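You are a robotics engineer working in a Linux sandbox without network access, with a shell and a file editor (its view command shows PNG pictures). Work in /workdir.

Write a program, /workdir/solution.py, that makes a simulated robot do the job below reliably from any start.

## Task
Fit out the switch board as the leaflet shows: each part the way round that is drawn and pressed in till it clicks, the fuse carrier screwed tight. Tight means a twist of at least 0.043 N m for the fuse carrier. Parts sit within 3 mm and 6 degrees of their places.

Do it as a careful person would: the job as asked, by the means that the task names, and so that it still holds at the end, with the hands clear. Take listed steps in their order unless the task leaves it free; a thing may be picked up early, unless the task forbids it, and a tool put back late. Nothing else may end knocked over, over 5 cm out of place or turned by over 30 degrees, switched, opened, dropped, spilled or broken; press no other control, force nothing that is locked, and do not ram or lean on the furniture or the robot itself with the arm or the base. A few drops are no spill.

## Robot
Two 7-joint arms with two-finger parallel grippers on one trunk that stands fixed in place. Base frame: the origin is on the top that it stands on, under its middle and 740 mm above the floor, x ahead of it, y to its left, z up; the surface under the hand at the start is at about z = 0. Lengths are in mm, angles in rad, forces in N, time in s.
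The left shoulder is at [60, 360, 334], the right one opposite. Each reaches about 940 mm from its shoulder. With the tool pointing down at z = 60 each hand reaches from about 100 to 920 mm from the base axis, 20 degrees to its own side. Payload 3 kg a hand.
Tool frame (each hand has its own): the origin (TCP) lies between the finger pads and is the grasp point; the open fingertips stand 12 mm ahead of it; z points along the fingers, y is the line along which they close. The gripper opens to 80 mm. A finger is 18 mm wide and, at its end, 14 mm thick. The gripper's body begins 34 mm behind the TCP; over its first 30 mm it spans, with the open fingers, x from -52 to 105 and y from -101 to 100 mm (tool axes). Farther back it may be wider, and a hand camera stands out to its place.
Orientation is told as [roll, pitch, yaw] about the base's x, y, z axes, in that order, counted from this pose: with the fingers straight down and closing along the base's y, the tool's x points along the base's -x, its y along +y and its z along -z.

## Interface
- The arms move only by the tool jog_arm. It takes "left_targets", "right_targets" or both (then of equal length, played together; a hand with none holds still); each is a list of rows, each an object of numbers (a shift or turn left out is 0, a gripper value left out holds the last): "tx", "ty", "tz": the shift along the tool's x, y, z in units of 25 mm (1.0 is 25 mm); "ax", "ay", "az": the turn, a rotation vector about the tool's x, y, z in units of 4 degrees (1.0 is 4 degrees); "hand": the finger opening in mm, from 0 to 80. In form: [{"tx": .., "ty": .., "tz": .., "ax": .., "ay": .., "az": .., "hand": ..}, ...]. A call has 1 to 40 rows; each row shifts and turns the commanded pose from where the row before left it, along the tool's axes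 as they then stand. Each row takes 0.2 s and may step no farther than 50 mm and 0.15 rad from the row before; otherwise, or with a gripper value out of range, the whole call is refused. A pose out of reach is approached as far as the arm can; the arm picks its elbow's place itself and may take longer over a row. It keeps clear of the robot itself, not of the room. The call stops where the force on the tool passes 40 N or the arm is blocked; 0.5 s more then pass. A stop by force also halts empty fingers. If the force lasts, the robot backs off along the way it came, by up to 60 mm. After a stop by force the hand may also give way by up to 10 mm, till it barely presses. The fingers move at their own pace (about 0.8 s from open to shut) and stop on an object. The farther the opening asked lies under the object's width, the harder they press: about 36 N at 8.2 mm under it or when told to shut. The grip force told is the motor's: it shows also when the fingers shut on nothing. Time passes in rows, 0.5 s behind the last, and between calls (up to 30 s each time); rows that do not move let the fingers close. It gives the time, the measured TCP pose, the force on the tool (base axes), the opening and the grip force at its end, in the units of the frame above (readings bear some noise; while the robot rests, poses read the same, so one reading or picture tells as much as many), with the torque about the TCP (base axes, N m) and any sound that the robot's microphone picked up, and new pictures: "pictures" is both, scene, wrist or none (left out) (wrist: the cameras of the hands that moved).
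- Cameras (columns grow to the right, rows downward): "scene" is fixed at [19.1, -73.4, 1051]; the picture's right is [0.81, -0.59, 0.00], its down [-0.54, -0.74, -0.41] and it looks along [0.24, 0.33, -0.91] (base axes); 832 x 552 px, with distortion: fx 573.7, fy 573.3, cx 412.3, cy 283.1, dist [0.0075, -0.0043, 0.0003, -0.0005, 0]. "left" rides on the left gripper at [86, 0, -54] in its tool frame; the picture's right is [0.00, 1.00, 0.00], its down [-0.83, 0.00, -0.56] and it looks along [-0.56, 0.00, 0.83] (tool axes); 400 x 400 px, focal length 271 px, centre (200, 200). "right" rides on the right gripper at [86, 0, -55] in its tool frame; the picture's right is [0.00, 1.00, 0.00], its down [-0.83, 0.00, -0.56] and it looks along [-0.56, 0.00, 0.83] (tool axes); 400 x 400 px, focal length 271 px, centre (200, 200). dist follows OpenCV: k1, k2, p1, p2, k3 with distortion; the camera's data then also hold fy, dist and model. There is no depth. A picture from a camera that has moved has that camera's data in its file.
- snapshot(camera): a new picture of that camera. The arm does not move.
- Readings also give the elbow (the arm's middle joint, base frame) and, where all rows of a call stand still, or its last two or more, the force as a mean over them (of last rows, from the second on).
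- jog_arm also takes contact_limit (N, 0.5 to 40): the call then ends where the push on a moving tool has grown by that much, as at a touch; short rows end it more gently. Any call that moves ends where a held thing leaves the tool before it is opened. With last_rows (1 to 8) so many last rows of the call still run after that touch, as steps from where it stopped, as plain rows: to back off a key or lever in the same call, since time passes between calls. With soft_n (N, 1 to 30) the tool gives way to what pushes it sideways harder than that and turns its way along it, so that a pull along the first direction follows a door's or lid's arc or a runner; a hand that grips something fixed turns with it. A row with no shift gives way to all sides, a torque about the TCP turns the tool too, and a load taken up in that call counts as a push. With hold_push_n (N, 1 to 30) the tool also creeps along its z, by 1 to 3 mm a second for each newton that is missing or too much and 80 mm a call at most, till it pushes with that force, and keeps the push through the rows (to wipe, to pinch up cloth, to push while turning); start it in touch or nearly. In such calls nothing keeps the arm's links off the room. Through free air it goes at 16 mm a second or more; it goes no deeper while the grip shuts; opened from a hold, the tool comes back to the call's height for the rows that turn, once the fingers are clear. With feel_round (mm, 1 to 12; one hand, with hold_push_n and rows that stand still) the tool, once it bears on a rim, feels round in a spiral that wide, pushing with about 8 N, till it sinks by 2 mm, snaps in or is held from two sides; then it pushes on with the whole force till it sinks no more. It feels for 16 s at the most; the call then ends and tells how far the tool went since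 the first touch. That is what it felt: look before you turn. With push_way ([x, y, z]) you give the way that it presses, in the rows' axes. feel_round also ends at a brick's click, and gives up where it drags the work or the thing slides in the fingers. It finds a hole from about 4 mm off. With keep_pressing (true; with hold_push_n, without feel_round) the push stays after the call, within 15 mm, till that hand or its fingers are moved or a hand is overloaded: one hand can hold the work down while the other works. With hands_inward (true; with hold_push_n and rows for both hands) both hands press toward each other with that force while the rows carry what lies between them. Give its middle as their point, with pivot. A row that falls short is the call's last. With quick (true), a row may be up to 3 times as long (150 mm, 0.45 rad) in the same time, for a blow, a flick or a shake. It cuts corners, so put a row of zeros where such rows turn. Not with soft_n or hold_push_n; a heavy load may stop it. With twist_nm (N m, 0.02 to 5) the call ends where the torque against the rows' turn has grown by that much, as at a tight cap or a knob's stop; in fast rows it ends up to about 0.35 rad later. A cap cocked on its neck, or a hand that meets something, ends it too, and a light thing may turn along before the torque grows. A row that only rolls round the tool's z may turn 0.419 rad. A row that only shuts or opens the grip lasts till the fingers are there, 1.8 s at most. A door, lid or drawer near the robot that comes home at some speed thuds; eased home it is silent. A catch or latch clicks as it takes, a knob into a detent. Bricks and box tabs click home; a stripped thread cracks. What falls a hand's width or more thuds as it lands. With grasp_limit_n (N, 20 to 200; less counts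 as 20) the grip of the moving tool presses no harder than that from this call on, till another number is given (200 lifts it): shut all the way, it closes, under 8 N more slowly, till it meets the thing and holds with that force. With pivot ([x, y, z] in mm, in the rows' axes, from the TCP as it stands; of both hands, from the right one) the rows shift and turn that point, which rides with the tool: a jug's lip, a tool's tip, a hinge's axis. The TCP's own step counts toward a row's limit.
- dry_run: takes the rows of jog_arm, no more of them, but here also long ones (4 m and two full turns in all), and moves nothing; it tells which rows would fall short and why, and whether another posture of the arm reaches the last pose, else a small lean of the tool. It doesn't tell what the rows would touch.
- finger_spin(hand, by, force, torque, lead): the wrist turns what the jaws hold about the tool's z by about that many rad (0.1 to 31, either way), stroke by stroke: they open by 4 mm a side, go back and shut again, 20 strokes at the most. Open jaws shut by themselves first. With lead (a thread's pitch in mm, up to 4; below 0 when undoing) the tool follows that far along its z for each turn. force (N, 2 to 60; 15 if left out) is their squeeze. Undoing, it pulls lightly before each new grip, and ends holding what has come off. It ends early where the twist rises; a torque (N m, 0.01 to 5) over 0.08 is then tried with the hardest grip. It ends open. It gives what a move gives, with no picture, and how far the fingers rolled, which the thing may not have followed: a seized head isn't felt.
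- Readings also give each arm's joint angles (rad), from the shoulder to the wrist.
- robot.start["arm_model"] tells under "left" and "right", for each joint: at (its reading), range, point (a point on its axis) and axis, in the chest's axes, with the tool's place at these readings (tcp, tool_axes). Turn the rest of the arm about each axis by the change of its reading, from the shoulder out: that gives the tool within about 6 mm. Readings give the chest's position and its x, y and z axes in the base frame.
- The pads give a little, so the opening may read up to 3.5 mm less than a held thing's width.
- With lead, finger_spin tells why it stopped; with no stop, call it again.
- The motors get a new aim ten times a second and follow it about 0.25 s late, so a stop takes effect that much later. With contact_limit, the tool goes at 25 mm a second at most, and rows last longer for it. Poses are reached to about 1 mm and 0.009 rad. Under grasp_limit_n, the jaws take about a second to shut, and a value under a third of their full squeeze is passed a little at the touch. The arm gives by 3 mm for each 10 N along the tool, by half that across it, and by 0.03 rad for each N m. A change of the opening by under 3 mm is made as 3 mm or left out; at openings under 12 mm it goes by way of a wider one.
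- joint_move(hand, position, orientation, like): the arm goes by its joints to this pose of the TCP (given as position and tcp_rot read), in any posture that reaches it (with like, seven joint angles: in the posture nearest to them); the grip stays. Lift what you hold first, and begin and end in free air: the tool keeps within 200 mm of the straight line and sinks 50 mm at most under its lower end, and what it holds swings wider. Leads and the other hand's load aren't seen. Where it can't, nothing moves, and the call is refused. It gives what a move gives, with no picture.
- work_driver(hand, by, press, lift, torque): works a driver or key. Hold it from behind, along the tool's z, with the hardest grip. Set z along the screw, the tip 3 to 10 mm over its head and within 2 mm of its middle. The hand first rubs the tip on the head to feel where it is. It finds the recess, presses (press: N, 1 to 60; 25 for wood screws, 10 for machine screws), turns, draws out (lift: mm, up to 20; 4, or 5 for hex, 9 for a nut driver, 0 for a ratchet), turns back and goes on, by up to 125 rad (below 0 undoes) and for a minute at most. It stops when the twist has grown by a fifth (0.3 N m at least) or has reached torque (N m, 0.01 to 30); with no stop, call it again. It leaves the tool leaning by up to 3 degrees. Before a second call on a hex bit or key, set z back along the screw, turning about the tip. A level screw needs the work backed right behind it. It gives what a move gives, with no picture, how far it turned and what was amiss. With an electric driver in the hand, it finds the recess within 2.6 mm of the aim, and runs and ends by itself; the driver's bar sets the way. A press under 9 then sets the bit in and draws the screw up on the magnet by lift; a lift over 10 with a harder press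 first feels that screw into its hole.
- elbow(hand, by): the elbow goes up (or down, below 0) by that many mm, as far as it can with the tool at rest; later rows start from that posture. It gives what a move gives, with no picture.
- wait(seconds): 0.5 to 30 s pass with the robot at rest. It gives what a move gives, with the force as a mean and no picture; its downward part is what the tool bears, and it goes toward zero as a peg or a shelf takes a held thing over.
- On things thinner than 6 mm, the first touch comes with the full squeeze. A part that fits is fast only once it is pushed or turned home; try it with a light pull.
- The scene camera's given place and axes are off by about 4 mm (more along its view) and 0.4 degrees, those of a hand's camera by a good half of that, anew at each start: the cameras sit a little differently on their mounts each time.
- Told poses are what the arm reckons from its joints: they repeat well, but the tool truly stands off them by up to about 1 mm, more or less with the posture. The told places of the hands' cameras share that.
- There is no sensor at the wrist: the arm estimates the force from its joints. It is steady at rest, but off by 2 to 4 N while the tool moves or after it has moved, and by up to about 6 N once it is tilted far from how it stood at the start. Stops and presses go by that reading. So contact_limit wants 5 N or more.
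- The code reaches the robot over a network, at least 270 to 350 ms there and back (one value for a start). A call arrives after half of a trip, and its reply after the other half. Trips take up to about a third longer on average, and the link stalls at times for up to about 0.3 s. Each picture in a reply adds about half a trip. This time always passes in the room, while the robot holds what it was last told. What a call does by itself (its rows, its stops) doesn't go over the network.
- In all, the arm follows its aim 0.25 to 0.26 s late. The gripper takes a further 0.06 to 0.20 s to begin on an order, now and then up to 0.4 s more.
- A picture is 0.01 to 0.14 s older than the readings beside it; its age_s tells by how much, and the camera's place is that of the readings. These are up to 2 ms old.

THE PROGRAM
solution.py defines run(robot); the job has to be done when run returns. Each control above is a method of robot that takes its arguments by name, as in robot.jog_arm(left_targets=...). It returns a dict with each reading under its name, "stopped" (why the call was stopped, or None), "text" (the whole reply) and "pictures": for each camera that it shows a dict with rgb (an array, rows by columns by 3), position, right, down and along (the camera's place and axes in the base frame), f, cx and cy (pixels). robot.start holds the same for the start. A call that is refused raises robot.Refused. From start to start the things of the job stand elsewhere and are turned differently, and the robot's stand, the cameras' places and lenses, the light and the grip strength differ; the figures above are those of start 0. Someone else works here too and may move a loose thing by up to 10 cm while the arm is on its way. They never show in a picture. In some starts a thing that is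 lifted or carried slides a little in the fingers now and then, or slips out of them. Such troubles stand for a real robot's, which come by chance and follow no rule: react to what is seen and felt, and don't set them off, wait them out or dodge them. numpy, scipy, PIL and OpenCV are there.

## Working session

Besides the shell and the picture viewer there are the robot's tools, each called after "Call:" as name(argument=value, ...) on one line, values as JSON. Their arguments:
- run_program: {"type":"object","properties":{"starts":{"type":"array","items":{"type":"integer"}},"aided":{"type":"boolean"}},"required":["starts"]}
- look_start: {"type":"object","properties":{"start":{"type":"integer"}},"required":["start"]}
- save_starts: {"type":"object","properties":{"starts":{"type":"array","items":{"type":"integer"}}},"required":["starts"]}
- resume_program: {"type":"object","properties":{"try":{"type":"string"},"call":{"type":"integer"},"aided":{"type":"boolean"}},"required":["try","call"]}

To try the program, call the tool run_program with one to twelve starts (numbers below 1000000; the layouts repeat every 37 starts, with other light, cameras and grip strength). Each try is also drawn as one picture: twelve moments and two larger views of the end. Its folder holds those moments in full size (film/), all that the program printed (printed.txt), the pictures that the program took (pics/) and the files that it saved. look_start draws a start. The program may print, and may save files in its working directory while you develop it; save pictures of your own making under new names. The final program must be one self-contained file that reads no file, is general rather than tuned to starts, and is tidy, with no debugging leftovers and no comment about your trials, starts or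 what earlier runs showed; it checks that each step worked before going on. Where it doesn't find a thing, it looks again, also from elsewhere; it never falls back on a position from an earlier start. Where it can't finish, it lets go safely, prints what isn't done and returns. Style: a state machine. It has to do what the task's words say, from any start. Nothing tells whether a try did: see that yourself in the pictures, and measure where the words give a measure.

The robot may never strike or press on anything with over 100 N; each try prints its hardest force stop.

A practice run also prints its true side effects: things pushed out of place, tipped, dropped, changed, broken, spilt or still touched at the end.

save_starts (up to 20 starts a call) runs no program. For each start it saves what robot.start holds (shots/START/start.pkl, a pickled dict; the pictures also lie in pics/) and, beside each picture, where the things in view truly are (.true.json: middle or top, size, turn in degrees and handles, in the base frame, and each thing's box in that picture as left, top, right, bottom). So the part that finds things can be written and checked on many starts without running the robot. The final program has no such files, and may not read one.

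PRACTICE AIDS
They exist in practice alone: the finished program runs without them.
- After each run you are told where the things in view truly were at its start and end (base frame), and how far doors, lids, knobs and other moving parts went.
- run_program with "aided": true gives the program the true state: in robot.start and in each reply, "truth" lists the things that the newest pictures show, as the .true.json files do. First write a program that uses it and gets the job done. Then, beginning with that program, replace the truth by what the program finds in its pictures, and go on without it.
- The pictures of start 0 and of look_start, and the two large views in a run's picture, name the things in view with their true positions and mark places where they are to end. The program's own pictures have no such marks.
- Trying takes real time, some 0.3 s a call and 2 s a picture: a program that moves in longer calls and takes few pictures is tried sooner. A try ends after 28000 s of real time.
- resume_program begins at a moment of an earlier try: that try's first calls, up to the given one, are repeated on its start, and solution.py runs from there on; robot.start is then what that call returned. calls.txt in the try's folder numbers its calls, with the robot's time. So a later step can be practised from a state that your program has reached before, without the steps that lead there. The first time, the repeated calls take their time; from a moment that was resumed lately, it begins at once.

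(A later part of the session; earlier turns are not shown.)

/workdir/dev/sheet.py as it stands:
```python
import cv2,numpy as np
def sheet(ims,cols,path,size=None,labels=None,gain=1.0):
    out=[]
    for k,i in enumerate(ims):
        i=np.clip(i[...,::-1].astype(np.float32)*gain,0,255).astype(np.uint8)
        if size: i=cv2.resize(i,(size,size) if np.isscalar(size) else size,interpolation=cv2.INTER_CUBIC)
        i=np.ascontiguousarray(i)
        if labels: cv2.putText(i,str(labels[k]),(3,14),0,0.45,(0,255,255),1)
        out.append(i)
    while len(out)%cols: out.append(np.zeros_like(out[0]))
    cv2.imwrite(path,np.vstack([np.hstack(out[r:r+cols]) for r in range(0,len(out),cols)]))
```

```bash
cd /workdir && cat src/30_arm.py src/35_motion.py
```

```text
# ----------------------------------------------------------------------------
# Kinematics and clearances
# ----------------------------------------------------------------------------

DOWN = frame(-X, Y, -Z)
CAMERA = frame(Y, (-0.8274, 0, -0.5616), (-0.5616, 0, 0.8274), (86, 0, -54.5))


def spun(axis, angles):
    """Rotation matrices about one axis, for an array of angles."""
    cross = np.cross(np.eye(3), axis)
    angles = np.asarray(angles)[..., None, None]
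    return np.eye(3) + np.sin(angles) * cross + (1 - np.cos(angles)) * (cross @ cross)


def times(matrices, vectors):
    return (matrices @ np.asarray(vectors)[..., None])[..., 0]


def angle_about(axis, start, end):
    return np.arctan2(np.cross(start, end) @ axis, (start * end).sum(-1) - (start @ axis) * (end @ axis))


def two_turns(outer, inner, start, end):
    """Both pairs of angles about two square axes that take start to end (nan if none)."""
    start, end = np.broadcast_arrays(unit(start), unit(end))
    a, b = (end @ outer)[..., None], (start @ inner)[..., None]
    rest = 1 - a ** 2 - b ** 2
    side = np.sqrt(np.where(rest > -1e-3, np.maximum(rest, 0), np.nan)) * np.cross(outer, inner)
    between = np.stack([a * outer + b * inner + side, a * outer + b * inner - side])
    return angle_about(outer, between, end), angle_about(inner, start, between)


def hand_balls(opening):
    """Balls (x, y, z, radius) that fill the hand, in its tool frame."""
    balls = [(x, y, -43, 9) for x in (-9, 9) for y in np.linspace(-92, 92, 15)]
    balls += [(0, y, -75, 24 if abs(y) > 50 else 32) for y in np.linspace(-80, 80, 7)]
    balls += [(-39, y, z, 15) for y in (-7, 7) for z in (-53, -68)]
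    balls += [(88, 0, -62, 23), (52, 0, -82, 12), (0, 0, -130, 58), (0, 0, -190, 55)]
    for s in (-1, 1):
        balls += [(x, s * (opening / 2 + y), z, 5) for x in (-4.5, 4.5) for y in (5, 9.5) for z in (7, -2)]
        balls += [(0, s * (opening / 2 + 13), -14, 10), (0, s * (opening / 2 + 16), -27, 11)]
    return np.array(balls, float)


def load_balls(shape, pose):
    """Balls that roughly fill a held thing."""
    radius = min((shape.high - shape.low).min() / 2, 10.0)
    spans = [np.linspace(a + radius, b - radius, int((b - a) / 24) + 2) for a, b in zip(shape.low, shape.high)]
    centres = apply(pose, np.unique(list(itertools.product(*spans)), axis=0))
    return np.c_[centres, np.full(len(centres), radius)]


class Kinematics:
    """One seven-joint arm, built from the model that the robot tells."""

    SWINGS = np.r_[0, np.outer([0.04, 0.1, *np.arange(0.2, 3.1, 0.13)], [1, -1]).ravel()]

    def __init__(self, model, chest):
        self.at = np.array(model["at"])
        self.low, self.high = np.array(model["range"]).T
        self.axes = unit(np.array(model["axis"]) @ chest[:3, :3].T)
        self.points = apply(chest, model["point"])
        self.tool = chest @ frame(*model["tool_axes"], model["tcp"])
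        self.shoulder = self.points[0]
        shoulder, _, upper, elbow, wrist = self.points[:5]
        forearm = self.axes[4] * np.sign(self.axes[4] @ (elbow - wrist))
        balls = [(0, shoulder + s * 65 * self.axes[1], 66) for s in (-1, 1)]
        balls += [(1, shoulder + k * (upper - shoulder), 62) for k in (0.3, 0.55, 0.8)]
        balls += [(2, elbow + s * 50 * self.axes[3], 62) for s in (-1, 1)]
        balls += [(4, wrist + k * forearm, 58) for k in (360, 290, 220, 0)]
        balls += [(4, wrist + k * forearm + 70 * self.axes[5], 52) for k in (160, 80, 0)]
        self.ball_link, self.ball_centre, self.ball_radius = (np.array(column) for column in zip(*balls))

    def links(self, joints):
        """How each link has moved from the model's posture, for rows of joint angles."""
        moves = np.tile(np.eye(4), (len(joints), 7, 1, 1))
        for j in range(7):
            moves[:, j, :3, :3] = spun(self.axes[j], joints[:, j] - self.at[j])
            moves[:, j, :3, 3] = self.points[j] - moves[:, j, :3, :3] @ self.points[j]
            if j:
                moves[:, j] = moves[:, j - 1] @ moves[:, j]
        return moves

    def tool_poses(self, joints):
        return self.links(joints)[:, 6] @ self.tool

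    def balls(self, joints):
        moves = self.links(joints)[:, self.ball_link]
        return times(moves[..., :3, :3], self.ball_centre) + moves[..., :3, 3]

    def postures(self, poses):
        """Postures that reach each pose, sampled along the last joint; nan where there is none."""
        axes, shoulder, elbow, wrist = self.axes, self.shoulder, self.points[3], self.points[4]
        whole = poses @ inv(self.tool)
        outward = poses[:, :3, 3] - shoulder
        level = whole[:, :3, :3].transpose(0, 2, 1) @ np.cross(Z, outward)[..., None]
        d7 = self.SWINGS - angle_about(axes[6], axes[5], level[..., 0])[:, None]
        back = spun(axes[6], -d7)
        rotation = whole[:, None, :3, :3] @ back
        carried = times(back, wrist - self.points[6]) + self.points[6]
        stretch = times(whole[:, None, :3, :3], carried) + whole[:, None, :3, 3] - shoulder
        a, b = wrist - elbow, shoulder - elbow
        cosine = (a @ a + b @ b - (stretch ** 2).sum(-1)) / (2 * norm(a) * norm(b))
        folded = angle_about(axes[3], a, b)
        d4 = folded - np.arccos(np.where(abs(cosine) <= 1, cosine, np.nan))
        bend = spun(axes[3], d4)
        seen = times(bend.swapaxes(-1, -2), b) - a
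        d5, d6 = two_turns(axes[4], axes[5], times(rotation.swapaxes(-1, -2), -stretch), seen)
        upper = rotation @ (bend @ spun(axes[4], d5) @ spun(axes[5], d6)).swapaxes(-1, -2)
        d1, d2 = two_turns(axes[0], axes[1], axes[2], upper @ axes[2])
        left = (spun(axes[0], d1) @ spun(axes[1], d2)).swapaxes(-1, -2) @ upper
        across = unit(np.cross(axes[2], axes[3]))
        d3 = angle_about(axes[2], across, left @ across)
        joints = np.stack(np.broadcast_arrays(d1, d2, d3, d4, d5, d6, d7), -1) + self.at
        middle = (self.low + self.high) / 2
        joints = (joints - middle + np.pi) % (2 * np.pi) - np.pi + middle
        return np.moveaxis(joints, 2, 0).reshape(len(poses), -1, 7)

    def strain(self, joints):
        """How awkward postures are; inf at a joint's end."""
        spare = np.minimum(joints - self.low, self.high - joints)
        cost = 0.35 * abs(joints[..., 2]) + 0.25 * abs(joints[..., 4]) + 1.0 * (joints[..., 5] < 0.1)
        cost += 4 * np.maximum(0.22 - spare, 0).sum(-1) + 2 * np.maximum(0.8 - joints[..., 3], 0)
        return np.where(spare.min(-1) > 0.03, cost, np.inf)

    def follow(self, joints, poses):
        """Where short straight moves to the poses leave the joints; nan if they fall short."""
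        for _ in range(7):
            moves = self.links(joints)
            tool = moves[:, 6] @ self.tool
            error = np.c_[(poses - tool)[:, :3, 3] / 300,
                          Rotation.from_matrix(poses[:, :3, :3] @ tool[:, :3, :3].swapaxes(1, 2)).as_rotvec()]
            axes = times(moves[..., :3, :3], self.axes)
            points = times(moves[..., :3, :3], self.points) + moves[..., :3, 3]
            jacobian = np.concatenate([np.cross(axes, tool[:, None, :3, 3] - points) / 300, axes], 2)
            step = times(jacobian, np.linalg.solve(jacobian.swapaxes(1, 2) @ jacobian + 1e-4 * np.eye(6),
                                                   error[..., None])[..., 0])
            joints = joints + step / np.maximum(1, abs(step).max(1, keepdims=True) / 0.25)
        return np.where(norm(error)[:, None] < 0.004, joints, np.nan)


def clearance(centres, radii, obstacles, floor=0.0):
    """The least free space round each set of balls."""
    free = centres[..., 2] - radii - floor
    low, high = centres.reshape(-1, 3).min(0), centres.reshape(-1, 3).max(0)
    for obstacle in obstacles:
        if obstacle.distance((low + high) / 2) < norm(high - low) / 2 + radii.max() + 40:
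            free = np.minimum(free, obstacle.distance(centres) - radii)
    return free.min(-1)


def ball_clearance(centres, radii, others, other_radii):
    squares = ((centres ** 2).sum(-1)[..., None] + (others ** 2).sum(-1)[..., None, :]
               - 2 * centres @ others.swapaxes(-1, -2))
    return (np.sqrt(np.maximum(squares, 0)) - radii[:, None] - other_radii).min((-1, -2))


def placed(poses, balls):
    return balls[:, :3] @ poses[..., :3, :3].swapaxes(-1, -2) + poses[..., None, :3, 3]


# ----------------------------------------------------------------------------
# Moving a hand
# ----------------------------------------------------------------------------

class Setback(Exception):
    """A step did not work; the state machine looks again and plans anew."""


class Lost(Setback):
    """A thing is not where it was thought to be."""

    def __init__(self, message, place):
        super().__init__(message)
        self.place = place


class Hand:
    """One arm with its gripper and camera."""

    OWN_BALLS = 5

    def __init__(self, name, arm, robot, readings, room):
        self.name, self.arm, self.robot, self.readings, self.room = name, arm, robot, readings, room
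        self.side = np.sign(arm.shoulder[1])
        self.partner = None
        self.mount, self.bench = np.eye(4), None
        self.load, self.grip, self.width = None, None, 0.0
        self.sounds, self.snags = "", []
        self.parked = self.home(50 * DEG, 330, 450) if self.side > 0 else self.home(-12 * DEG, 310, 450)

    def home(self, bearing, radius, height):
        pose = shift(*self.arm.shoulder[:2], height) @ turn(Z, bearing) @ shift(radius) @ DOWN
        postures = self.arm.postures(pose[None])[0]
        return postures[self.arm.strain(postures).argmin()]

    def reading(self, key):
        return np.array(self.readings[f"{self.name}_{key}"], float)

    @property
    def pose(self):
        pose = shift(*self.reading("position"))
        pose[:3, :3] = Rotation.from_euler("xyz", self.reading("tcp_rot")).as_matrix()
        return pose @ DOWN

    @property
    def joints(self):
        return self.reading("joint angles")

    @property
    def opening(self):
        return float(self.reading("gripper_width"))

    def balls(self):
        balls = hand_balls(self.opening)
        return balls if self.load is None else np.vstack([balls, load_balls(self.load.shape, self.grip)])

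    def call(self, control, **arguments):
        reply = getattr(self.robot, control)(**arguments)
        self.readings.update(reply)
        self.sounds += " ".join(str(value) for key, value in reply.items() if "sound" in key or "heard" in key)
        return reply

    # Planning

    def body_clearance(self, joints, balls, obstacles, partner_joints):
        """Free space round the arm's links, and between this arm, its own shoulder and the other arm."""
        arm, other, own = self.arm, self.partner.arm, self.OWN_BALLS
        links = arm.balls(joints)
        hand = placed(arm.tool_poses(joints), balls)
        other_hand = np.array([(0, y, -60, 50) for y in (-65, 0, 65)] + [(75, 0, -62, 38), (0, 0, -150, 65), (0, 0, 0, 35)])
        others = np.vstack([other.balls(partner_joints[None])[0],
                            placed(other.tool_poses(partner_joints[None])[0], other_hand)])
        other_radii = np.r_[other.ball_radius, other_hand[:, 3]]
        return np.min([clearance(links[:, own:], arm.ball_radius[own:], obstacles),
                       ball_clearance(hand, balls[:, 3], links[:, :own], arm.ball_radius[:own]) - 8,
                       ball_clearance(np.hstack([links, hand]), np.r_[arm.ball_radius, balls[:, 3]],
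                                      others, other_radii) - 8], 0)

    def reach(self, paths, balls, ignore=(), wanted=8.0):
        """Cost and first posture for each short path of tool poses; inf where it can't be done."""
        paths = np.asarray(paths)
        obstacles = self.room.obstacles(ignore)
        costs, postures = np.full(len(paths), np.inf), np.zeros((len(paths), 7))
        free = clearance(placed(paths, balls), balls[:, 3], obstacles, floor=-wanted).min(1)
        free[(placed(paths, balls)[..., 2] - balls[:, 3]).min((1, 2)) < 0] = -1
        chosen = np.flatnonzero(free > 0)
        if not len(chosen):
            return costs, postures
        every = self.arm.postures(paths[chosen, 0])
        strain = self.arm.strain(every) + sum(3.0 * (abs(every - snag).max(-1) < 0.35) for snag in self.snags)
        family = (3 * np.arange(4)[:, None] + np.sign(np.round(self.arm.SWINGS / 0.7))).ravel()
        best = np.array([np.where(family == f, strain, np.inf).argmin(1) for f in np.unique(family)]).T
        row, column = np.nonzero(np.isfinite(np.take_along_axis(strain, best, 1)))
        path, first, cost = chosen[row], every[row, best[row, column]], strain[row, best[row, column]]
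        joints = first
        for k in range(paths.shape[1]):
            if k and len(path):
                joints = self.arm.follow(joints, paths[path, k])
                cost = np.maximum(cost, self.arm.strain(joints))
            path, first, joints, cost = (a[np.isfinite(cost)] for a in (path, first, joints, cost))
            if len(path) and k in (0, paths.shape[1] - 1):
                spare = self.body_clearance(joints, balls, obstacles, self.partner.parked)
                cost = cost + np.where(spare > 0, np.maximum(0, 1 - spare / 25) / 2, np.inf)
        cost = cost + 2 * np.maximum(0, 1 - free[path] / wanted)
        for i in np.argsort(-cost):
            costs[path[i]], postures[path[i]] = cost[i], first[i]
        return costs, postures

    def leg_is_free(self, start, end):
        """Whether a straight move in joint space keeps clear, high and near the straight line."""
        share = np.linspace(0, 1, int(abs(end - start).max() / 0.08) + 3)[:, None]
        joints = start + (end - start) * share
        poses, balls, obstacles = self.arm.tool_poses(joints), self.balls(), self.room.obstacles()
        centres, places = placed(poses, balls), poses[:, :3, 3]
        lowest = (centres[..., 2] - balls[:, 3]).min(1)
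        free = np.minimum(clearance(centres, balls[:, 3], obstacles),
                          self.body_clearance(joints, balls, obstacles, self.partner.joints))
        from_ends = np.minimum(share, 1 - share)[:, 0] * abs(end - start).max()
        needed = np.minimum(min(free[0], free[-1], 4.0) - 3 + 30 * from_ends, 12)
        line = places[0] + (places[-1] - places[0]) * share
        return ((free >= needed).all() and lowest.min() > min(lowest[0], lowest[-1], 75) - 8
                and norm(places - line).max() < 150 and places[:, 2].min() > min(places[0, 2], places[-1, 2]) - 35)

    def waypoints(self, joints):
        """Postures above and outside this one, by which a way may lead."""
        pose = self.arm.tool_poses(joints[None])[0]
        outward = pose[:3, 3] - self.arm.shoulder
        bearing = np.arctan2(outward[1], outward[0])
        level = shift(*(np.clip(norm(outward[:2]), 380, 520) * unit(outward[:2]) - outward[:2]))
        poses = np.array([raised(pose, 70), raised(pose, 160), raised(level @ pose, 40), raised(level @ pose, 180)])
        every = self.arm.postures(poses)
        cost = self.arm.strain(every) + np.nan_to_num(norm(every - joints))
        points = [q[c.argmin()] for q, c in zip(every, cost) if np.isfinite(c.min())]
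        wrist = np.clip(joints[6], self.arm.low[6] + 0.2, self.arm.high[6] - 0.2)
        for height in (190, 320):
            points.append(np.r_[self.home(bearing, 420, height)[:6], wrist])
        return points

    def route(self, goal):
        start = self.joints
        if self.leg_is_free(start, goal):
            return [goal]
        nodes = [start, goal, self.parked, (start + goal) / 2, self.home(0, 400, 380),
                 *self.waypoints(start), *self.waypoints(goal)]
        trails, done = [(0.0, [0])], set()
        while trails:
            trails.sort(key=lambda trail: -trail[0] - abs(nodes[trail[1][-1]] - goal).max())
            length, trail = trails.pop()
            last = trail[-1]
            if last in done or (last and not self.leg_is_free(nodes[trail[-2]], nodes[last])):
                continue
            if last == 1:
                return [nodes[i] for i in trail[1:]]
            done.add(last)
            trails += [(length + 0.4 + abs(node - nodes[last]).max(), trail + [i])
                       for i, node in enumerate(nodes) if i not in done]
        raise Setback(f"the {self.name} arm has no free way")

    # Moving

    def travel(self, goal, pose=None):
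        """Goes through free air to a posture, whose tool pose may be given exactly."""
        if abs(goal - self.joints).max() < 0.05 and pose is None:
            return
        self.snags.append(goal)
        for joints in self.route(goal):
            aim = pose if joints is goal and pose is not None else self.arm.tool_poses(joints[None])[0]
            angles = Rotation.from_matrix((aim @ DOWN)[:3, :3]).as_euler("xyz")
            try:
                reply = self.call("joint_move", hand=self.name, position=aim[:3, 3].tolist(),
                                  orientation=angles.tolist(), like=joints.tolist())
            except self.robot.Refused as refusal:
                raise Setback(f"the {self.name} arm refused a move: {refusal}")
            if reply["stopped"]:
                raise Setback(f"the {self.name} arm was stopped: {reply['stopped']}")
            self.check_load()
        self.snags.pop()

    def park(self):
        self.travel(self.parked)

    def rows(self, goal, stride):
        step = twist(self.pose, goal)
        count = min(int(max(norm(step[:3]) / stride, norm(step[3:]) / 0.1)) + 1, 40)
        shifts = Rotation.from_rotvec(-np.outer(np.arange(count), step[3:]) / count).apply(step[:3] / count)
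        return [dict(zip(("tx", "ty", "tz", "ax", "ay", "az"), np.r_[s / 25, step[3:] / count / (4 * DEG)].tolist()))
                for s in shifts]

    def jog(self, rows, **options):
        return self.call("jog_arm", **{f"{self.name}_targets": rows}, **options)

    def slide(self, goal, stride=15.0, **options):
        """A short straight move; tells whether it ran to its end."""
        reply = self.jog(self.rows(goal, stride), **options)
        return not reply["stopped"] and gap(self.pose, goal) < 4

    def withdraw(self, distance):
        self.slide(self.pose @ shift(z=-distance))

    def set_fingers(self, opening, **options):
        if abs(opening - self.opening) > 1:
            self.jog([{"hand": float(opening)}], **options)

    # Holding

    def close_on(self, thing, width):
        """Shuts the fingers and takes the thing as the load if they stop at its width."""
        self.set_fingers(0)
        if not -4.0 < self.opening - width < 2.5:
            found = self.opening
            self.set_fingers(min(max(found, width) + 10, OPEN))
            raise Setback(f"the fingers met {found:.0f} mm where the {thing.kind} has {width:.0f}")
        self.load, self.grip, self.width = thing, inv(self.pose) @ thing.pose, self.opening
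        self.grip[1, 3] -= apply(self.grip, thing.shape.middle)[1] * (abs(self.grip[1, 2]) < 0.5)

    def check_load(self):
        if self.load is not None and self.opening < self.width - 8:
            thing, self.load = self.load, None
            raise Lost(f"the {thing.kind} slipped out of the fingers", self.pose[:3, 3])

    def let_go(self, spare=10.0):
        self.set_fingers(min(self.opening + spare, OPEN))
        thing, self.load = self.load, None
        thing.pose = self.pose @ self.grip
        return thing

    # Looking

    def look(self):
        return View(self, self.robot.snapshot(camera=self.name)["pictures"][self.name]).behind_fingers()

    def behind_load(self, view):
        if self.load is None:
            return view
        return view.behind(*[apply(view.tool @ self.grip, points) for points, _ in self.load.shape.solids])
```

```bash
cd /workdir && cat src/40_plan.py; cat dev/lib.py dev/data.py dev/det.py dev/t7.py
```

```text
# ----------------------------------------------------------------------------
# The leaflet's steps, and the grips that serve them
# ----------------------------------------------------------------------------

class Step:
    """One part and its seat: on the box for the plate, else on the plate."""

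    def __init__(self, kind, column=0.0, row=0.0, height=0.0, depth=BODY, turns=1):
        self.kind, self.depth = kind, depth
        self.seats = [shift(column * PITCH, row * ROW, height) @ turn(Z, 2 * np.pi * k / turns) for k in range(turns)]


def leaflet_steps():
    return [Step("grid plate", height=BOX_HEIGHT + PLATE_THICK, depth=RIM, turns=2),
            *[Step("white switch", column, 1) for column in (-2.5, -1.5, -0.5, 0.5)],
            Step("fan regulator", 2, 1),
            Step("socket", -2, -1),
            Step("red switch", -0.5, -1),
            Step("pilot lamp", 0.5, -1, turns=2),
            Step("fuse holder", 1.5, -1),
            Step("charging port", 2.5, -1, turns=2),
            Step("fuse carrier", 1.5, -1, height=FLANGE, depth=20.0, turns=12),
            Step("knob", 2, 1, height=FLANGE, depth=11.0, turns=12)]


HOVER = 70.0
SPARE = 14.0
CAP, KNOB = 16.0, 27.0
BAR = 2 * ROW - SLOT
MEETINGS = [shift(x, y, z) for z in (130, 180) for x in (420, 380, 340) for y in (0, -70, 90)]


def front_grips(kind):
    """The part's poses in the tool frame with which it can be fitted, and its width there."""
    if kind == "grid plate":
        return [inv(shift(s * PITCH / 2, 0, 1) @ turn(Z, yaw) @ DOWN) for s in (-1, 1) for yaw in (0, np.pi)], BAR
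    if kind == "knob":
        return [inv(shift(z=13) @ turn(Z, yaw * DEG) @ DOWN) for yaw in range(0, 360, 30)], KNOB
    if kind == "fuse carrier":
        return [inv(shift(z=18) @ turn(Z, yaw * DEG) @ DOWN) for yaw in range(0, 360, 30)], CAP
    return [inv(shift(z=12.5) @ turn(Z, yaw) @ DOWN) for yaw in (0, np.pi)], FLANGE_LENGTH


def extent(shape, axis):
    return abs(axis) @ (shape.high - shape.low)


def from_above(point, closing, tilt=0.0):
    """The tool's pose that closes along a level line through a point, its fingertips clear of the bench."""
    closing = unit(closing * (1, 1, 0))
    lowest = 2.0 + FINGERTIP * np.cos(tilt) + 9 * abs(np.sin(tilt))
    return frame(np.cross(closing, -Z), closing, -Z, (*point[:2], max(point[2], lowest))) @ turn(Y, tilt)


def side_grip(kind, pose):
    """For a part that lies on its side: the grip that leaves its face to the other hand, and its width there."""
    closing = np.cross(Z, pose[:3, 2])
    if kind == "fuse carrier":
        return inv(from_above(apply(pose, (0, 0, -3)), closing)) @ pose, CAP
    across = abs(closing @ pose[:3, 0]) > 0.7
    width = extent(SHAPES[kind], X) - 3 if across else BODY_LENGTH
    return inv(from_above(apply(pose, (0, 0, -13.5)) + 3 * Z, closing)) @ pose, width


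def taking_grip(kind, side):
    """The front grip with which the other hand takes a part out of a side grip, and its width there."""
    toward = unit(inv(side)[:3, 2] * (1, 1, 0))
    if kind != "fuse carrier":
        toward = np.round(toward)
    grips, width = front_grips(kind)
    grip = inv(frame(toward, np.cross(-Z, toward), -Z, inv(grips[0])[:3, 3]))
    return grip, width if kind == "fuse carrier" else extent(SHAPES[kind], grip[1, :3])


def any_grips(kind, pose):
    """All grips, with widths, by which a part can be carried to another place on the bench."""
    shape, upright = SHAPES[kind], pose[2, 2] > 0.9
    if kind == "grid plate":
        return [(grip, BAR) for grip in front_grips(kind)[0]]
    if kind == "fuse carrier" and abs(pose[2, 2]) < 0.5:
        holds = [((0, 0, 7.5), np.cross(Z, pose[:3, 2]), CAP)]
    elif kind in ("knob", "fuse carrier"):
        holds = [((0, 0, 8), turn(Z, yaw * DEG)[:3, 0], extent(shape, X)) for yaw in range(0, 180, 30)]
    else:
        point, less = ((0, 0, 8), (0, 0)) if upright else ((0, 0, -14), (3, 6))
        holds = [(point, pose[:3, i], extent(shape, axis) - less[i]) for i, axis in enumerate((X, Y))]
        holds.append((shape.middle, pose[:3, 2], extent(shape, Z) - 1))
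    return [(inv(from_above(apply(pose, point), sign * closing, tilt * DEG)) @ pose, width)
            for point, closing, width in holds if abs(closing[2]) < 0.3
            for sign in (1, -1) for tilt in (0, -15, 15, -28, 28, -40)]


def approach(tool):
    """The short path to a grasp or a seat."""
    return [tool @ shift(z=-HOVER), tool @ shift(z=-HOVER / 3), tool]


class Planner:
    """Weighs which hand takes a part, how, and where it goes."""

    def __init__(self, room, hands):
        self.room, self.hands = room, hands

    def grasp_costs(self, hand, thing, poses, grips, width):
        """Costs and postures for taking a thing from poses, or leaving it there, with these grips."""
        paths = [approach(pose @ inv(grip)) for pose, grip in zip(poses, grips)]
        return hand.reach(paths, hand_balls(min(width + SPARE, OPEN)), ignore=[thing])

    def seating(self, hand, step, base, grip):
        """Cost, posture and seat for fitting a part, held so, on a base."""
        ignore = [thing for thing in self.room.things if thing.kind in BIG_PARTS]
        balls = np.vstack([hand_balls(54), load_balls(SHAPES[step.kind], grip)])
        costs, postures = hand.reach([approach(base @ seat @ inv(grip)) for seat in step.seats], balls, ignore)
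        costs[1:] += 0.5 * (len(step.seats) == 2 and step.kind != "grid plate")
        return costs.min(), postures[costs.argmin()], step.seats[costs.argmin()]

    def meeting(self, giver, kind, side, taking):
        """Cost, postures and the part's pose for a handover, both hands leaning to their own sides."""
        lean = turn(Z, -giver.side * np.pi / 2) @ DOWN @ turn(Y, -45 * DEG) @ side
        poses = [place @ lean for place in MEETINGS]
        given, giving = giver.reach([[pose @ inv(side), pose @ inv(side) @ shift(z=-HOVER)] for pose in poses],
                                    hand_balls(OPEN), wanted=25)
        taken, taking = giver.partner.reach([approach(pose @ inv(taking)) for pose in poses], hand_balls(OPEN), wanted=25)
        costs = given + taken + [pose[2, 3] / 200 + sum(
            thing.obstacle().distance(pose[:3, 3] * (1, 1, 0) + 30 * Z) < 50
            for thing in self.room.things if thing.kind == "back box") for pose in poses]
        best = costs.argmin()
        return costs[best], giving[best], taking[best], poses[best]

    def direct(self, step, base, thing, poses):
        """For each pose of a part, the best way to its seat: (cost, hand, grip, width, posture)."""
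        best = [(np.inf,)] * len(poses)
        for hand in self.hands:
            if poses[0][2, 2] > 0.9:
                grips, width = front_grips(thing.kind)
                ways = [(grip, self.seating(hand, step, base, grip)[0]) for grip in grips]
            elif poses[0][2, 2] > -0.5:
                grip, width = side_grip(thing.kind, poses[0])
                taking, _ = taking_grip(thing.kind, grip)
                ways = [(grip, min(self.seating(hand.partner, step, base, taking)[0], 8.0)
                         + (8 if abs(taking[1, 1]) < 0.9 and thing.kind != "fuse carrier" else 0))]
            else:
                continue
            for grip, later in ways:
                if np.isfinite(later):
                    costs, postures = self.grasp_costs(hand, thing, poses, [grip] * len(poses), width)
                    best = [min(old, (cost + later, hand, grip, width, posture), key=lambda way: way[0])
                            for old, cost, posture in zip(best, costs, postures)]
        return best

    def free_places(self, thing, count):
        """Places on the bench with the most room round them, those between the arms first."""
        points = np.array([(x, y, 10.0) for x in range(200, 520, 20) for y in range(-240, int(self.room.edge) - 60, 20)])
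        room = np.min([obstacle.distance(points) for obstacle in self.room.obstacles([thing])], 0)
        needed = norm(thing.shape.high - thing.shape.low) / 2 + 4
        merit = np.where(room > needed, np.minimum(room, needed + 60) - 0.08 * norm(points - (370, 40, 10)), -np.inf)
        places = []
        while len(places) < count and np.isfinite(merit.max()):
            places.append(points[merit.argmax()])
            merit[norm(points - places[-1]) < 70] = -np.inf
        return places

    def resting_poses(self, step, base, thing, rest):
        """Poses at which a part may be left, and what each costs from there on."""
        poses = [rested(thing.shape, turn(Z, yaw * DEG) @ rest, place)
                 for place in self.free_places(thing, 6) for yaw in range(0, 360, 30)]
        return poses, np.array([way[0] for way in self.direct(step, base, thing, poses)] if poses else [])

    def detour(self, step, base, thing):
        """The best way to carry a part to where it is better to take: (cost, hand, grip, width, posture)."""
        starts = []
        for hand in self.hands:
            for width, group in itertools.groupby(any_grips(thing.kind, thing.pose), key=lambda pair: pair[1]):
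                grips = [grip for grip, _ in group]
                costs, postures = self.grasp_costs(hand, thing, [thing.pose] * len(grips), grips, width)
                leans = [1 + (thing.pose @ inv(grip))[2, 2] for grip in grips]
                starts += [(cost + 4 * lean, hand, grip, width, posture)
                           for cost, lean, grip, posture in zip(costs, leans, grips, postures) if np.isfinite(cost)]
        poses, later = self.resting_poses(step, base, thing, thing.pose)
        ways = [(np.inf,)]
        for cost, hand, grip, width, posture in sorted(starts, key=lambda way: way[0])[:6 * bool(poses)]:
            costs, _ = self.grasp_costs(hand, thing, poses, [grip] * len(poses), width)
            ways.append((cost + (costs + np.minimum(later, 30)).min(), hand, grip, width, posture))
        return min(ways, key=lambda way: way[0])

    def viewpoint(self, hands, place, distances, facing=None):
        """Hand, posture and pose for a free look at a place, if asked from the side that a face is turned to."""
        poses = np.array([shift(*place) @ turn(Z, yaw * DEG) @ DOWN @ turn(Y, tilt * DEG) @ shift(z=-distance)
                          for distance in distances for tilt in (0, -20) for yaw in range(0, 360, 30)])
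        eyes = (poses @ CAMERA)[:, :3, 3]
        extra = 2.0 * norm(eyes - place) / min(distances)
        extra += [5 * any(screen.hides(place[None], eye)[0] for screen in self.room.screens()
                          if screen.distance(place) > 0) for eye in eyes]
        if facing is not None:
            extra += 3 * np.maximum(0.55 - unit(eyes - place) @ facing, 0) * 3
        options = []
        for hand in hands:
            costs, postures = hand.reach(poses[:, None], hand.balls(), wanted=25)
            costs += extra + 0.3 * abs(postures - hand.joints).max(1)
            options.append((costs.min(), hand, postures[costs.argmin()], poses[costs.argmin()]))
        return min(options, key=lambda option: option[0])


import glob,pickle,sys,time,json
for f in sorted(glob.glob('/workdir/src/*.py')): exec(compile(open(f).read(),f,'exec'))
np.set_printoptions(suppress=True,linewidth=220,precision=2)
import pickle,sys; sys.path.insert(0,'dev')
from sheet import *
exec(open('dev/lib.py').read())
NM={'socket module':'socket','regulator knob':'knob','wooden back box':'back box'}
def true_pose(t):
    n=NM.get(t['name'],t['name']); sh=SHAPES[n]
    return n,shift(*t['centre'])@turn(Z,t['yaw']*DEG)@turn(Y,-t['tilt']*DEG)@shift(*-sh.middle)
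def truths(r): return [true_pose(t) for t in r['truth'] if NM.get(t['name'],t['name']) in SHAPES]
np.set_printoptions(precision=2,suppress=True,linewidth=220)
class H:
    def __init__(s,name): s.name=name; s.mount=np.eye(4); s.bench=np.array([4.4,.25,-.28])
def load(path):
    L=pickle.load(open(path,'rb')); hs={n:H(n) for n in ('left','right')}
    for r in L:
        h=hs[r['hand']]; h.pose,h.opening=r['pose'],r['opening']; r['v']=View(h,r['pic'])
    for h in hs.values():
        vs=[r['v'] for r in L if r['hand']==h.name and r['tag']=='survey']
        if vs: h.bench=bench_tint(vs)
    return L,hs
def overlay(sh,T,v,size=320,reach=2,backdrop='table',pad=10):
    P,d,w,_=find_edges(sh,T,v,reach,backdrop); px=v.project(P); a=v.project(apply(T,sh.corners))
    m=(a.min(0)+a.max(0))/2; s=size/(np.ptp(a,axis=0).max()+pad); A=np.array([[s,0,size/2-m[0]*s],[0,s,size/2-m[1]*s]])
    im=cv2.warpAffine(np.uint8(255*(np.clip(v.image,0,255)/255)**.7),A,(size,size),flags=cv2.INTER_CUBIC)
    for q,dd,ww in zip(px@A[:,:2].T+A[:,2],d,w): cv2.circle(im,tuple(int(round(a)) for a in q),1,(0,255,255) if abs(dd)<.8 and ww>.1 else (255,0,255),-1)
    return im
exec(open('dev/data.py').read())
import time,glob
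def test(path,draw=True):
    L,hs=load(path); S=[r for r in L if r['tag']=='survey']; vs=[r['v'].cover_fingers() for r in S]; t0=time.time()
    for h in hs.values():
        own=[v for v in vs if v.hand is h]
        if own: calibrate(h,own)
    room=Room([(60,360,334),(60,-360,334)],(0,0,1100)); t1=time.time()
    b=find_box(vs); p=find_plate(vs,16.); t2=time.time()
    room.things=[Thing(k,T) for k,T in (('back box',b),('grid plate',p)) if T is not None]
    edge=room.chart_furniture(vs); D=room.chart_parts(vs,SMALL_PARTS,edge); t3=time.time()
    print(path,'edge',edge,'leaf',[apply(o.pose,(-165,0,85))[:2].round().tolist() for o in room.leaflets[1:]],'t %.1f %.1f %.1f'%(t1-t0,t2-t1,t3-t2),len(D),'clutter',len(room.clutter),'mounts',*[h.mount[:3,3] for h in hs.values()])
    T={}
    for r in S:
        for n,P in truths(r): T[n,tuple(P[:3,3].round())]=P
    left=list(SMALL_PARTS)+['back box','grid plate']; out=[]
    for t in room.things:
        left.remove(t.kind); c=[(norm(apply(P,SHAPES[n].middle)-t.middle),n,P) for (n,_),P in T.items()]; d,n,P=min(c,key=lambda a:a[0])
        q=[r[t.kind] for m,r in D if t.kind in r and r[t.kind][2] is t.pose]; q='q%.2f'%q[0][1] if q else ''
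        ang=norm(twist(P,t.pose)[3:])/DEG
        if n in('knob','fuse carrier'): ang=np.arccos(np.clip(P[:3,2]@t.pose[:3,2],-1,1))/DEG
        if n in('back box','pilot lamp','charging port'): ang=min(ang,norm(twist(P@turn(Z,np.pi),t.pose)[3:])/DEG)
        if n=='fuse stand': ang=abs((ang+45)%90-45)
        out.append(f'{t.kind[:9]} {q} '+('?%s'%t.middle[:2].round() if d>25 else '%.1f %.0f'%(d,ang)+('' if n==t.kind else ' IS '+n)+(' !!' if d>3 or ang>8 else '')))
    print('  ','; '.join(out),'MISSING' if left else '',left or '')
    rest=[(m[:2].round().tolist(),k,round(r[k][0]),float(round(r[k][1],2))) for m,r in D if all(norm(m-t.middle)>20 for t in room.things) for k in [max(r,key=lambda k:r[k][0])] if r[k][1]>.35]
    print('   rest',rest[:6])
    ch=Chart(vs,10.); im=np.exp(ch.mean(ch.tints[...,0]))[...,None]*np.array([90,90,90])*ch.known[...,None]; im=np.ascontiguousarray(np.uint8(np.clip(im,0,255))); im[ch.bare()]//=np.array([1,2,4],np.uint8)
    for o,c in [(t.obstacle(),(0,255,0)) for t in room.things]+[(o,(255,0,0)) for o in room.clutter]+[(o,(0,0,255)) for o in room.leaflets]:
        q=o.corners(); q=np.c_[(q[:,1]-ch.YS[0])/3,(q[:,0]-ch.XS[0])/3]; cv2.polylines(im,[cv2.convexHull(np.int32(q))],True,c,1)
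    return im[::-1,::-1]
if __name__=='__main__':
    ims=[test(p) for a in sys.argv[1:] for p in sorted(glob.glob(f'runs/{a}/log.pkl'))]
    sheet(ims,3,'tmp/a.png')
import pickle
def run(robot):
    rd = dict(robot.start); room = Room([(60,360,334),(60,-360,334)], rd['pictures']['scene']['position'])
    L, R = Hand('left', robot, rd, room), Hand('right', robot, rd, room); L.partner, R.partner = R, L
    R.parked = R.home(-0.2, 330, 450)
    for h in (L, R): h.slide(raised(h.pose, 100), 40)
    R.park(); L.park(); rng = np.random.default_rng(1); log = []
    room.leaflets = [leaflet(shift(490), 3000)]
    while len(log) < 150:
        p = shift(rng.uniform(100, 480), rng.uniform(-50, 700), rng.uniform(150, 260)) @ turn(Z, rng.uniform(-3.14, 3.14)) @ DOWN @ turn(Y, rng.choice([0, 0, -.7, .4]))
        c, q = L.reach(p[None, None], L.balls())
        if not np.isfinite(c[0]): continue
        try: route = L.route(q[0])
        except Setback: log.append((L.joints, q[0], 'noway', 0, None)); continue
        for j in route:
            a, t = L.joints, rd['clock']; aim = L.arm.tool_poses(j[None])[0]
            try:
                r = L.call('joint_move', hand='left', position=aim[:3, 3].tolist(), orientation=Rotation.from_matrix((aim @ DOWN)[:3, :3]).as_euler('xyz').tolist(), like=j.tolist())
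                log.append((a, j, r['stopped'], rd['clock'] - t, L.joints))
            except robot.Refused as e:
                log.append((a, j, str(e), 0, None)); break
    pickle.dump((log, robot.start), open('log.pkl', 'wb')); print(sum(l[2] is None for l in log))
```

View /workdir/start0/pics/000_scene.png

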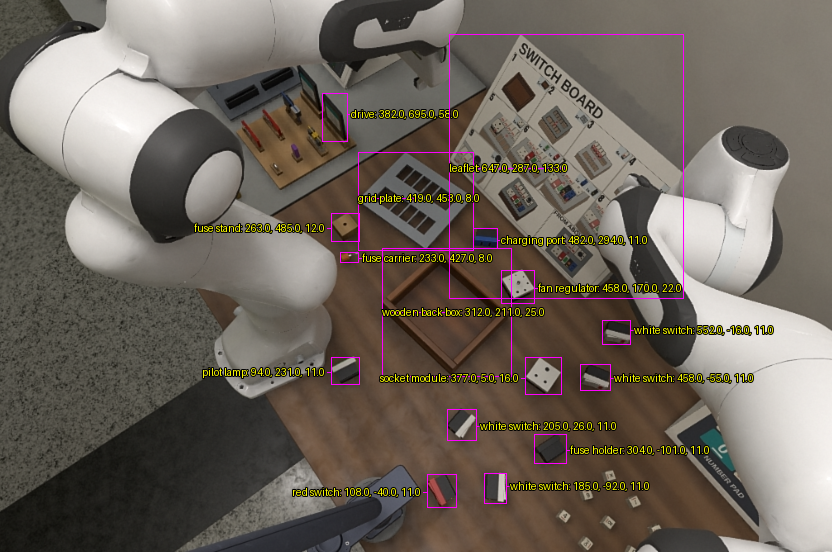

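```bash
cd /workdir && cat dev/t5.py dev/t6.py dev/sheet.py; ls runs; ls runs/008_start1 runs/009_start0; cat runs/008_start1/printed.txt | tail -40; cat runs/008_start1/calls.txt | tail -30
```

```text
def run(robot):
    b = Bot(robot); np.set_printoptions(suppress=True, linewidth=200)
    def say(n, h): print(n, {k: v for k, v in brief(b.last, h).items() if 'joint' not in k})
    def grip(h, g, **kw): b.last = robot.jog_arm(**{h + '_targets': [dict(hand=g)]}, **kw); say('grip', h)
    b.jm('left', [300, 550, 400], down(40))
    t = [t for t in robot.start['truth'] if t['centre'][:2] == [382, -99]][0]
    R = down(t['yaw'] + 180); p = np.array(t['centre']) + R[:, 0] * 7.5; p[2] = 15
    b.jm('right', p + [0, 0, 70], R); grip('right', 62); b.snap('right')
    b.go('right', [(p, R, None)], step=15); say('down', 'right'); b.snap('right')
    grip('right', 0); b.snap('right')
    b.go('right', [(p + [0, 0, 110], R, None)]); b.snap('right')
    RA = down(90, -45); pA = np.array([420., -15, 140])
    b.jm('right', pA, RA); b.snap('right')
    a = np.radians(4); f = RA @ [-np.cos(a), 0, -np.sin(a)]
    top = pA + RA @ [7.5 * -1, 0, 4] + f * 14
    RB = down(-90, -45 + 4); pB = top + f * 5.5
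    print(RB[:, 2], f)
    b.jm('left', pB + f * 50, RB); grip('left', 64); b.snap('left')
    print(robot.dry_run(left_targets=[dict(tz=2.)])['text'])
    b.go('left', [(pB + f * 25, RB, None)], step=15); b.snap('left')
    b.go('left', [(pB, RB, None)], step=10); say('in', 'left'); b.snap('left'); b.snap('scene')
    grip('left', 0); say('both', 'right'); b.snap('left')
    grip('right', 62); say('A open', 'left')
    b.go('right', [(pA - RA[:, 2] * 50, RA, None)], step=20); say('away', 'right'); b.snap('left'); b.snap('right')
    b.jm('right', [300, -450, 350], down(-30))
    R = down(-50); p = np.array([382., -60, 37.5])
    b.jm('left', p + [0, 0, 70], R); b.snap('left')
    b.go('left', [(p + [0, 0, 8], R, None)], step=20); b.snap('left')
    b.go('left', [(p - [0, 0, 6], R, None)], step=3, contact_limit=5); say('touch', 'left')
    grip('left', 64); b.snap('left')
    b.go('left', [(p + [0, 0, 60], R, None)], step=20); b.snap('left')
    pickle.dump(b.log, open('log.pkl', 'wb'))
class Room:
    def __init__(s): s.fixed = robot_body([(60, 360, 334), (60, -360, 334)]) + [Obstacle(shift(490, 0, 0) @ turn(Y, -54 * DEG) @ shift(165, 0, -60), (165, 1500, 60)), Obstacle.between((0, -500, 0), (700, 900, 60))]
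    def obstacles(s, ignore=()): return s.fixed
def run(robot):
    np.set_printoptions(suppress=True, linewidth=200, precision=2)
    rd = dict(robot.start); room = Room(); L, R = Hand('left', robot, rd, room), Hand('right', robot, rd, room); L.partner, R.partner = R, L
    log = []; truth = {}
    def snap(h, tag):
        r = robot.snapshot(camera=h.name); log.append(dict(hand=h.name, tag=tag, pic=r['pictures'][h.name], pose=h.pose, opening=h.opening, truth=r.get('truth')))
        for t in r.get('truth', []): truth[(t['name'], tuple(t['centre']))] = t
    def go(h, poses, tag):
        c, q = h.reach(np.array(poses)[:, None], h.balls())
        if not np.isfinite(c.min()): return False
        try: h.travel(q[c.argmin()], poses[c.argmin()])
        except Setback as e: print(tag, e); return False
        snap(h, tag); return True
    for h in (L, R):
        try: h.park()
        except Setback as e: print(e)
    for h, ys in ((R, (-230, 0)), (L, (230, 460, 690))):
        for y in ys: go(h, [shift(360, y, 245) @ DOWN], 'survey')
        for y in ys[::-1]: go(h, [shift(370, y + 40, 245) @ turn(Z, np.pi) @ DOWN], 'survey')
        h.park()
    T = list(truth.values())
    for h in (L, R):
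        for t in T:
            c = np.array(t['centre']); n = t['name']
            if n in ('drive', 'leaflet', 'key cap', 'key chart', 'power module'): continue
            big = n in ('wooden back box', 'grid plate')
            mine = (c[1] > 150 and norm(c[:2] - [60, 360]) > 280) or c[1] > 420 or (big and c[1] > 0)
            if mine != (h is L): continue
            az = np.arctan2(*(c[:2] - h.arm.shoulder[:2])[::-1])
            for k in ((-1.5, 0, 1.5) if big else (np.random.uniform(-1.5, 1.5),)):
                go(h, [shift(c[0], c[1], z) @ turn(Z, az + k + d) @ DOWN @ shift(15) for z in ((160, 175) if big else (85, 100)) for d in (0, .3, -.3)], n)
        h.park()
    pickle.dump(log, open('log.pkl', 'wb')); print(len(log), rd['clock'])
import pickle
import cv2,numpy as np
def sheet(ims,cols,path,size=None,labels=None,gain=1.0):
    out=[]
    for k,i in enumerate(ims):
        i=np.clip(i[...,::-1].astype(np.float32)*gain,0,255).astype(np.uint8)
        if size: i=cv2.resize(i,(size,size) if np.isscalar(size) else size,interpolation=cv2.INTER_CUBIC)
        i=np.ascontiguousarray(i)
        if labels: cv2.putText(i,str(labels[k]),(3,14),0,0.45,(0,255,255),1)
        out.append(i)
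    while len(out)%cols: out.append(np.zeros_like(out[0]))
    cv2.imwrite(path,np.vstack([np.hstack(out[r:r+cols]) for r in range(0,len(out),cols)]))
002_start1
004_start1
005_start1
006_start1
007_start1
008_start1
009_start0
009_start11
009_start15
009_start2
009_start5
009_start6
010_start0
runs/008_start1:
calls.txt
film
film.png
log.pkl
pics
printed.txt
solution.py

runs/009_start0:
calls.txt
film
film.png
log.pkl
pics
printed.txt
solution.py
jm left [300 550 400] e [0.] q [-0.67 -0.82 -0.    2.61  0.    1.35  0.03] dq [ 0.02 -0.   -0.02  0.   -0.01 -0.01  0.01] dp [-0.5  0.5 -0.1] dt 1.9 None
jm right [ 387. -105.   85.] e [0.] q [ 0.66  0.16 -0.    2.67 -0.    0.31 -1.57] dq [-0.06  0.    0.06 -0.   -0.03 -0.    0.03] dp [ 0.6  0.2 -0.3] dt 3.9 None
grip {'stopped': None, 'clock': 7.1, 'position': [386.0, -104.9, 84.4], 'tcp_rot': [0.002, 0.002, 2.232], 'force': [-1.5, 1.1, 0.4], 'mean force': [-1.38, 1.13, 0.48], 'wrist_torque': [-0.27, -0.1, 0.13], 'gripper_width': 61.9, 'gripper_force': 0.0}
down {'stopped': None, 'clock': 9.4, 'position': [387.2, -105.2, 15.4], 'tcp_rot': [0.002, 0.0, 2.232], 'force': [-0.1, -1.4, -0.4], 'wrist_torque': [0.1, 0.09, 0.19], 'gripper_width': 61.9, 'gripper_force': 0.0}
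grip {'stopped': None, 'clock': 11.9, 'position': [387.0, -105.3, 15.7], 'tcp_rot': [0.0, 0.0, 2.232], 'force': [-0.5, -1.3, -0.4], 'mean force': [-0.31, -1.51, -0.38], 'wrist_torque': [0.09, 0.08, 0.19], 'gripper_width': 39.2, 'gripper_force': 42.6}
jm right [420. -15. 140.] e [0.] q [ 0.58  0.17  0.11  2.48  1.67  0.57 -2.41] dq [-0.02 -0.    0.02 -0.   -0.   -0.    0.  ] dp [0.1 0.1 0.4] dt 3.8 None
[ 0.         -0.65605903 -0.75470958] [0.         0.65605903 0.75470958]
jm left [420.  39. 195.] e [0.] q [ 0.68 -0.02 -0.02  2.56  1.39  0.56 -2.13] dq [-0.1  0.   0.1 -0.   0.  -0.   0. ] dp [ 0.  -0.1 -0.6] dt 4.6 None
grip {'stopped': None, 'clock': 23.8, 'position': [420.1, 38.8, 194.4], 'tcp_rot': [0.0, -0.714, -1.569], 'force': [-1.9, -0.7, 0.5], 'mean force': [-1.92, -0.83, 0.6], 'wrist_torque': [0.17, -0.13, 0.21], 'gripper_width': 64.1, 'gripper_force': 0.0}
every row is in reach
in {'stopped': None, 'clock': 28.0, 'position': [420.5, 5.6, 156.6], 'tcp_rot': [0.003, -0.721, -1.582], 'force': [-2.0, -0.1, 0.7], 'wrist_torque': [0.1, -0.25, 0.14], 'gripper_width': 64.1, 'gripper_force': 0.0}
grip {'stopped': None, 'clock': 31.0, 'position': [420.2, 5.8, 156.7], 'tcp_rot': [0.002, -0.721, -1.578], 'force': [-2.5, -0.3, 1.2], 'mean force': [-2.34, -0.31, 1.01], 'wrist_torque': [0.04, -0.27, 0.11], 'gripper_width': 45.1, 'gripper_force': 43.6}
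both {'stopped': None, 'clock': 31.0, 'position': [420.1, -15.0, 140.3], 'tcp_rot': [0.002, -0.783, 1.568], 'force': [-1.6, -1.1, 0.0], 'mean force': [-1.84, -0.99, 0.15], 'wrist_torque': [0.08, -0.21, -0.12], 'gripper_width': 39.2, 'gripper_force': 42.1}
grip {'stopped': None, 'clock': 32.9, 'position': [420.1, -15.0, 140.2], 'tcp_rot': [0.002, -0.783, 1.568], 'force': [-2.3, -0.9, 0.4], 'mean force': [-2.11, -0.91, 0.33], 'wrist_torque': [0.02, -0.21, -0.11], 'gripper_width': 62.2, 'gripper_force': 0.1}
A open {'stopped': None, 'clock': 32.9, 'position': [420.3, 5.8, 156.6], 'tcp_rot': [0.002, -0.721, -1.579], 'force': [-1.8, -0.6, 1.0], 'mean force': [-1.97, -0.49, 1.03], 'wrist_torque': [0.11, -0.28, 0.12], 'gripper_width': 45.1, 'gripper_force': 42.7}
away {'stopped': None, 'clock': 34.3, 'position': [420.1, -50.3, 174.9], 'tcp_rot': [0.002, -0.783, 1.568], 'force': [-2.5, 0.9, -0.3], 'wrist_torque': [-0.17, -0.16, -0.25], 'gripper_width': 62.2, 'gripper_force': 0.1}
jm right [ 300 -450  350] e [0.] q [-0.36 -1.01  0.    2.83 -0.    1.32  0.16] dq [ 0.  0. -0. -0. -0.  0.  0.] dp [-0.2 -0.6  0. ] dt 5.5 None
jm left [382. -60. 108.] e [0.] q [ 0.92  0.33 -0.    2.3  -0.    0.52  0.04] dq [-0.01 -0.    0.01  0.   -0.01 -0.01  0.01] dp [-0.2  0.2 -0.3] dt 4.1 None
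STOP stopped in row 5 (left hand): the force on the tool changed by as much as was asked; the commanded pose now lies on the row's line, as far along as the tool got
touch {'stopped': "stopped in row 5 (left hand): the force on the tool changed by as much as was asked; the commanded pose now lies on the row's line, as far along as the tool got", 'clock': 48.6, 'position': [382.3, -60.1, 36.8], 'tcp_rot': [0.002, 0.0, -0.872], 'force': [-1.8, 1.0, 1.1], 'wrist_torque': [-0.15, -0.06, 0.11], 'gripper_width': 45.1, 'gripper_force': 43.2, 'stopped in row 5 (left hand)': "the force on the tool changed by as much as was asked; the commanded pose now lies on the row's line, as far along as the tool got"}
grip {'stopped': None, 'clock': 50.1, 'position': [382.3, -60.1, 36.7], 'tcp_rot': [0.002, 0.0, -0.872], 'force': [-1.8, 0.7, 0.5], 'mean force': [-1.78, 0.77, 0.62], 'wrist_torque': [-0.16, -0.08, 0.11], 'gripper_width': 64.1, 'gripper_force': 0.1}
8 12.3 s snapshot
9 13.9 s jog_arm
10 14.3 s snapshot
11 17.7 s joint_move
12 18.1 s snapshot
13 22.3 s joint_move
14 23.8 s jog_arm
15 24.1 s snapshot
16 24.7 s dry_run
17 26.0 s jog_arm
18 26.4 s snapshot
19 28.0 s jog_arm
20 28.4 s snapshot
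21 28.9 s snapshot
22 31.0 s jog_arm
23 31.5 s snapshot
24 32.9 s jog_arm
25 34.3 s jog_arm
26 34.7 s snapshot
27 35.2 s snapshot
28 39.8 s joint_move
29 43.9 s joint_move
30 44.3 s snapshot
31 46.1 s jog_arm
32 46.5 s snapshot
33 48.6 s jog_arm
34 50.1 s jog_arm
35 50.4 s snapshot
36 52.2 s jog_arm
37 52.6 s snapshot
```

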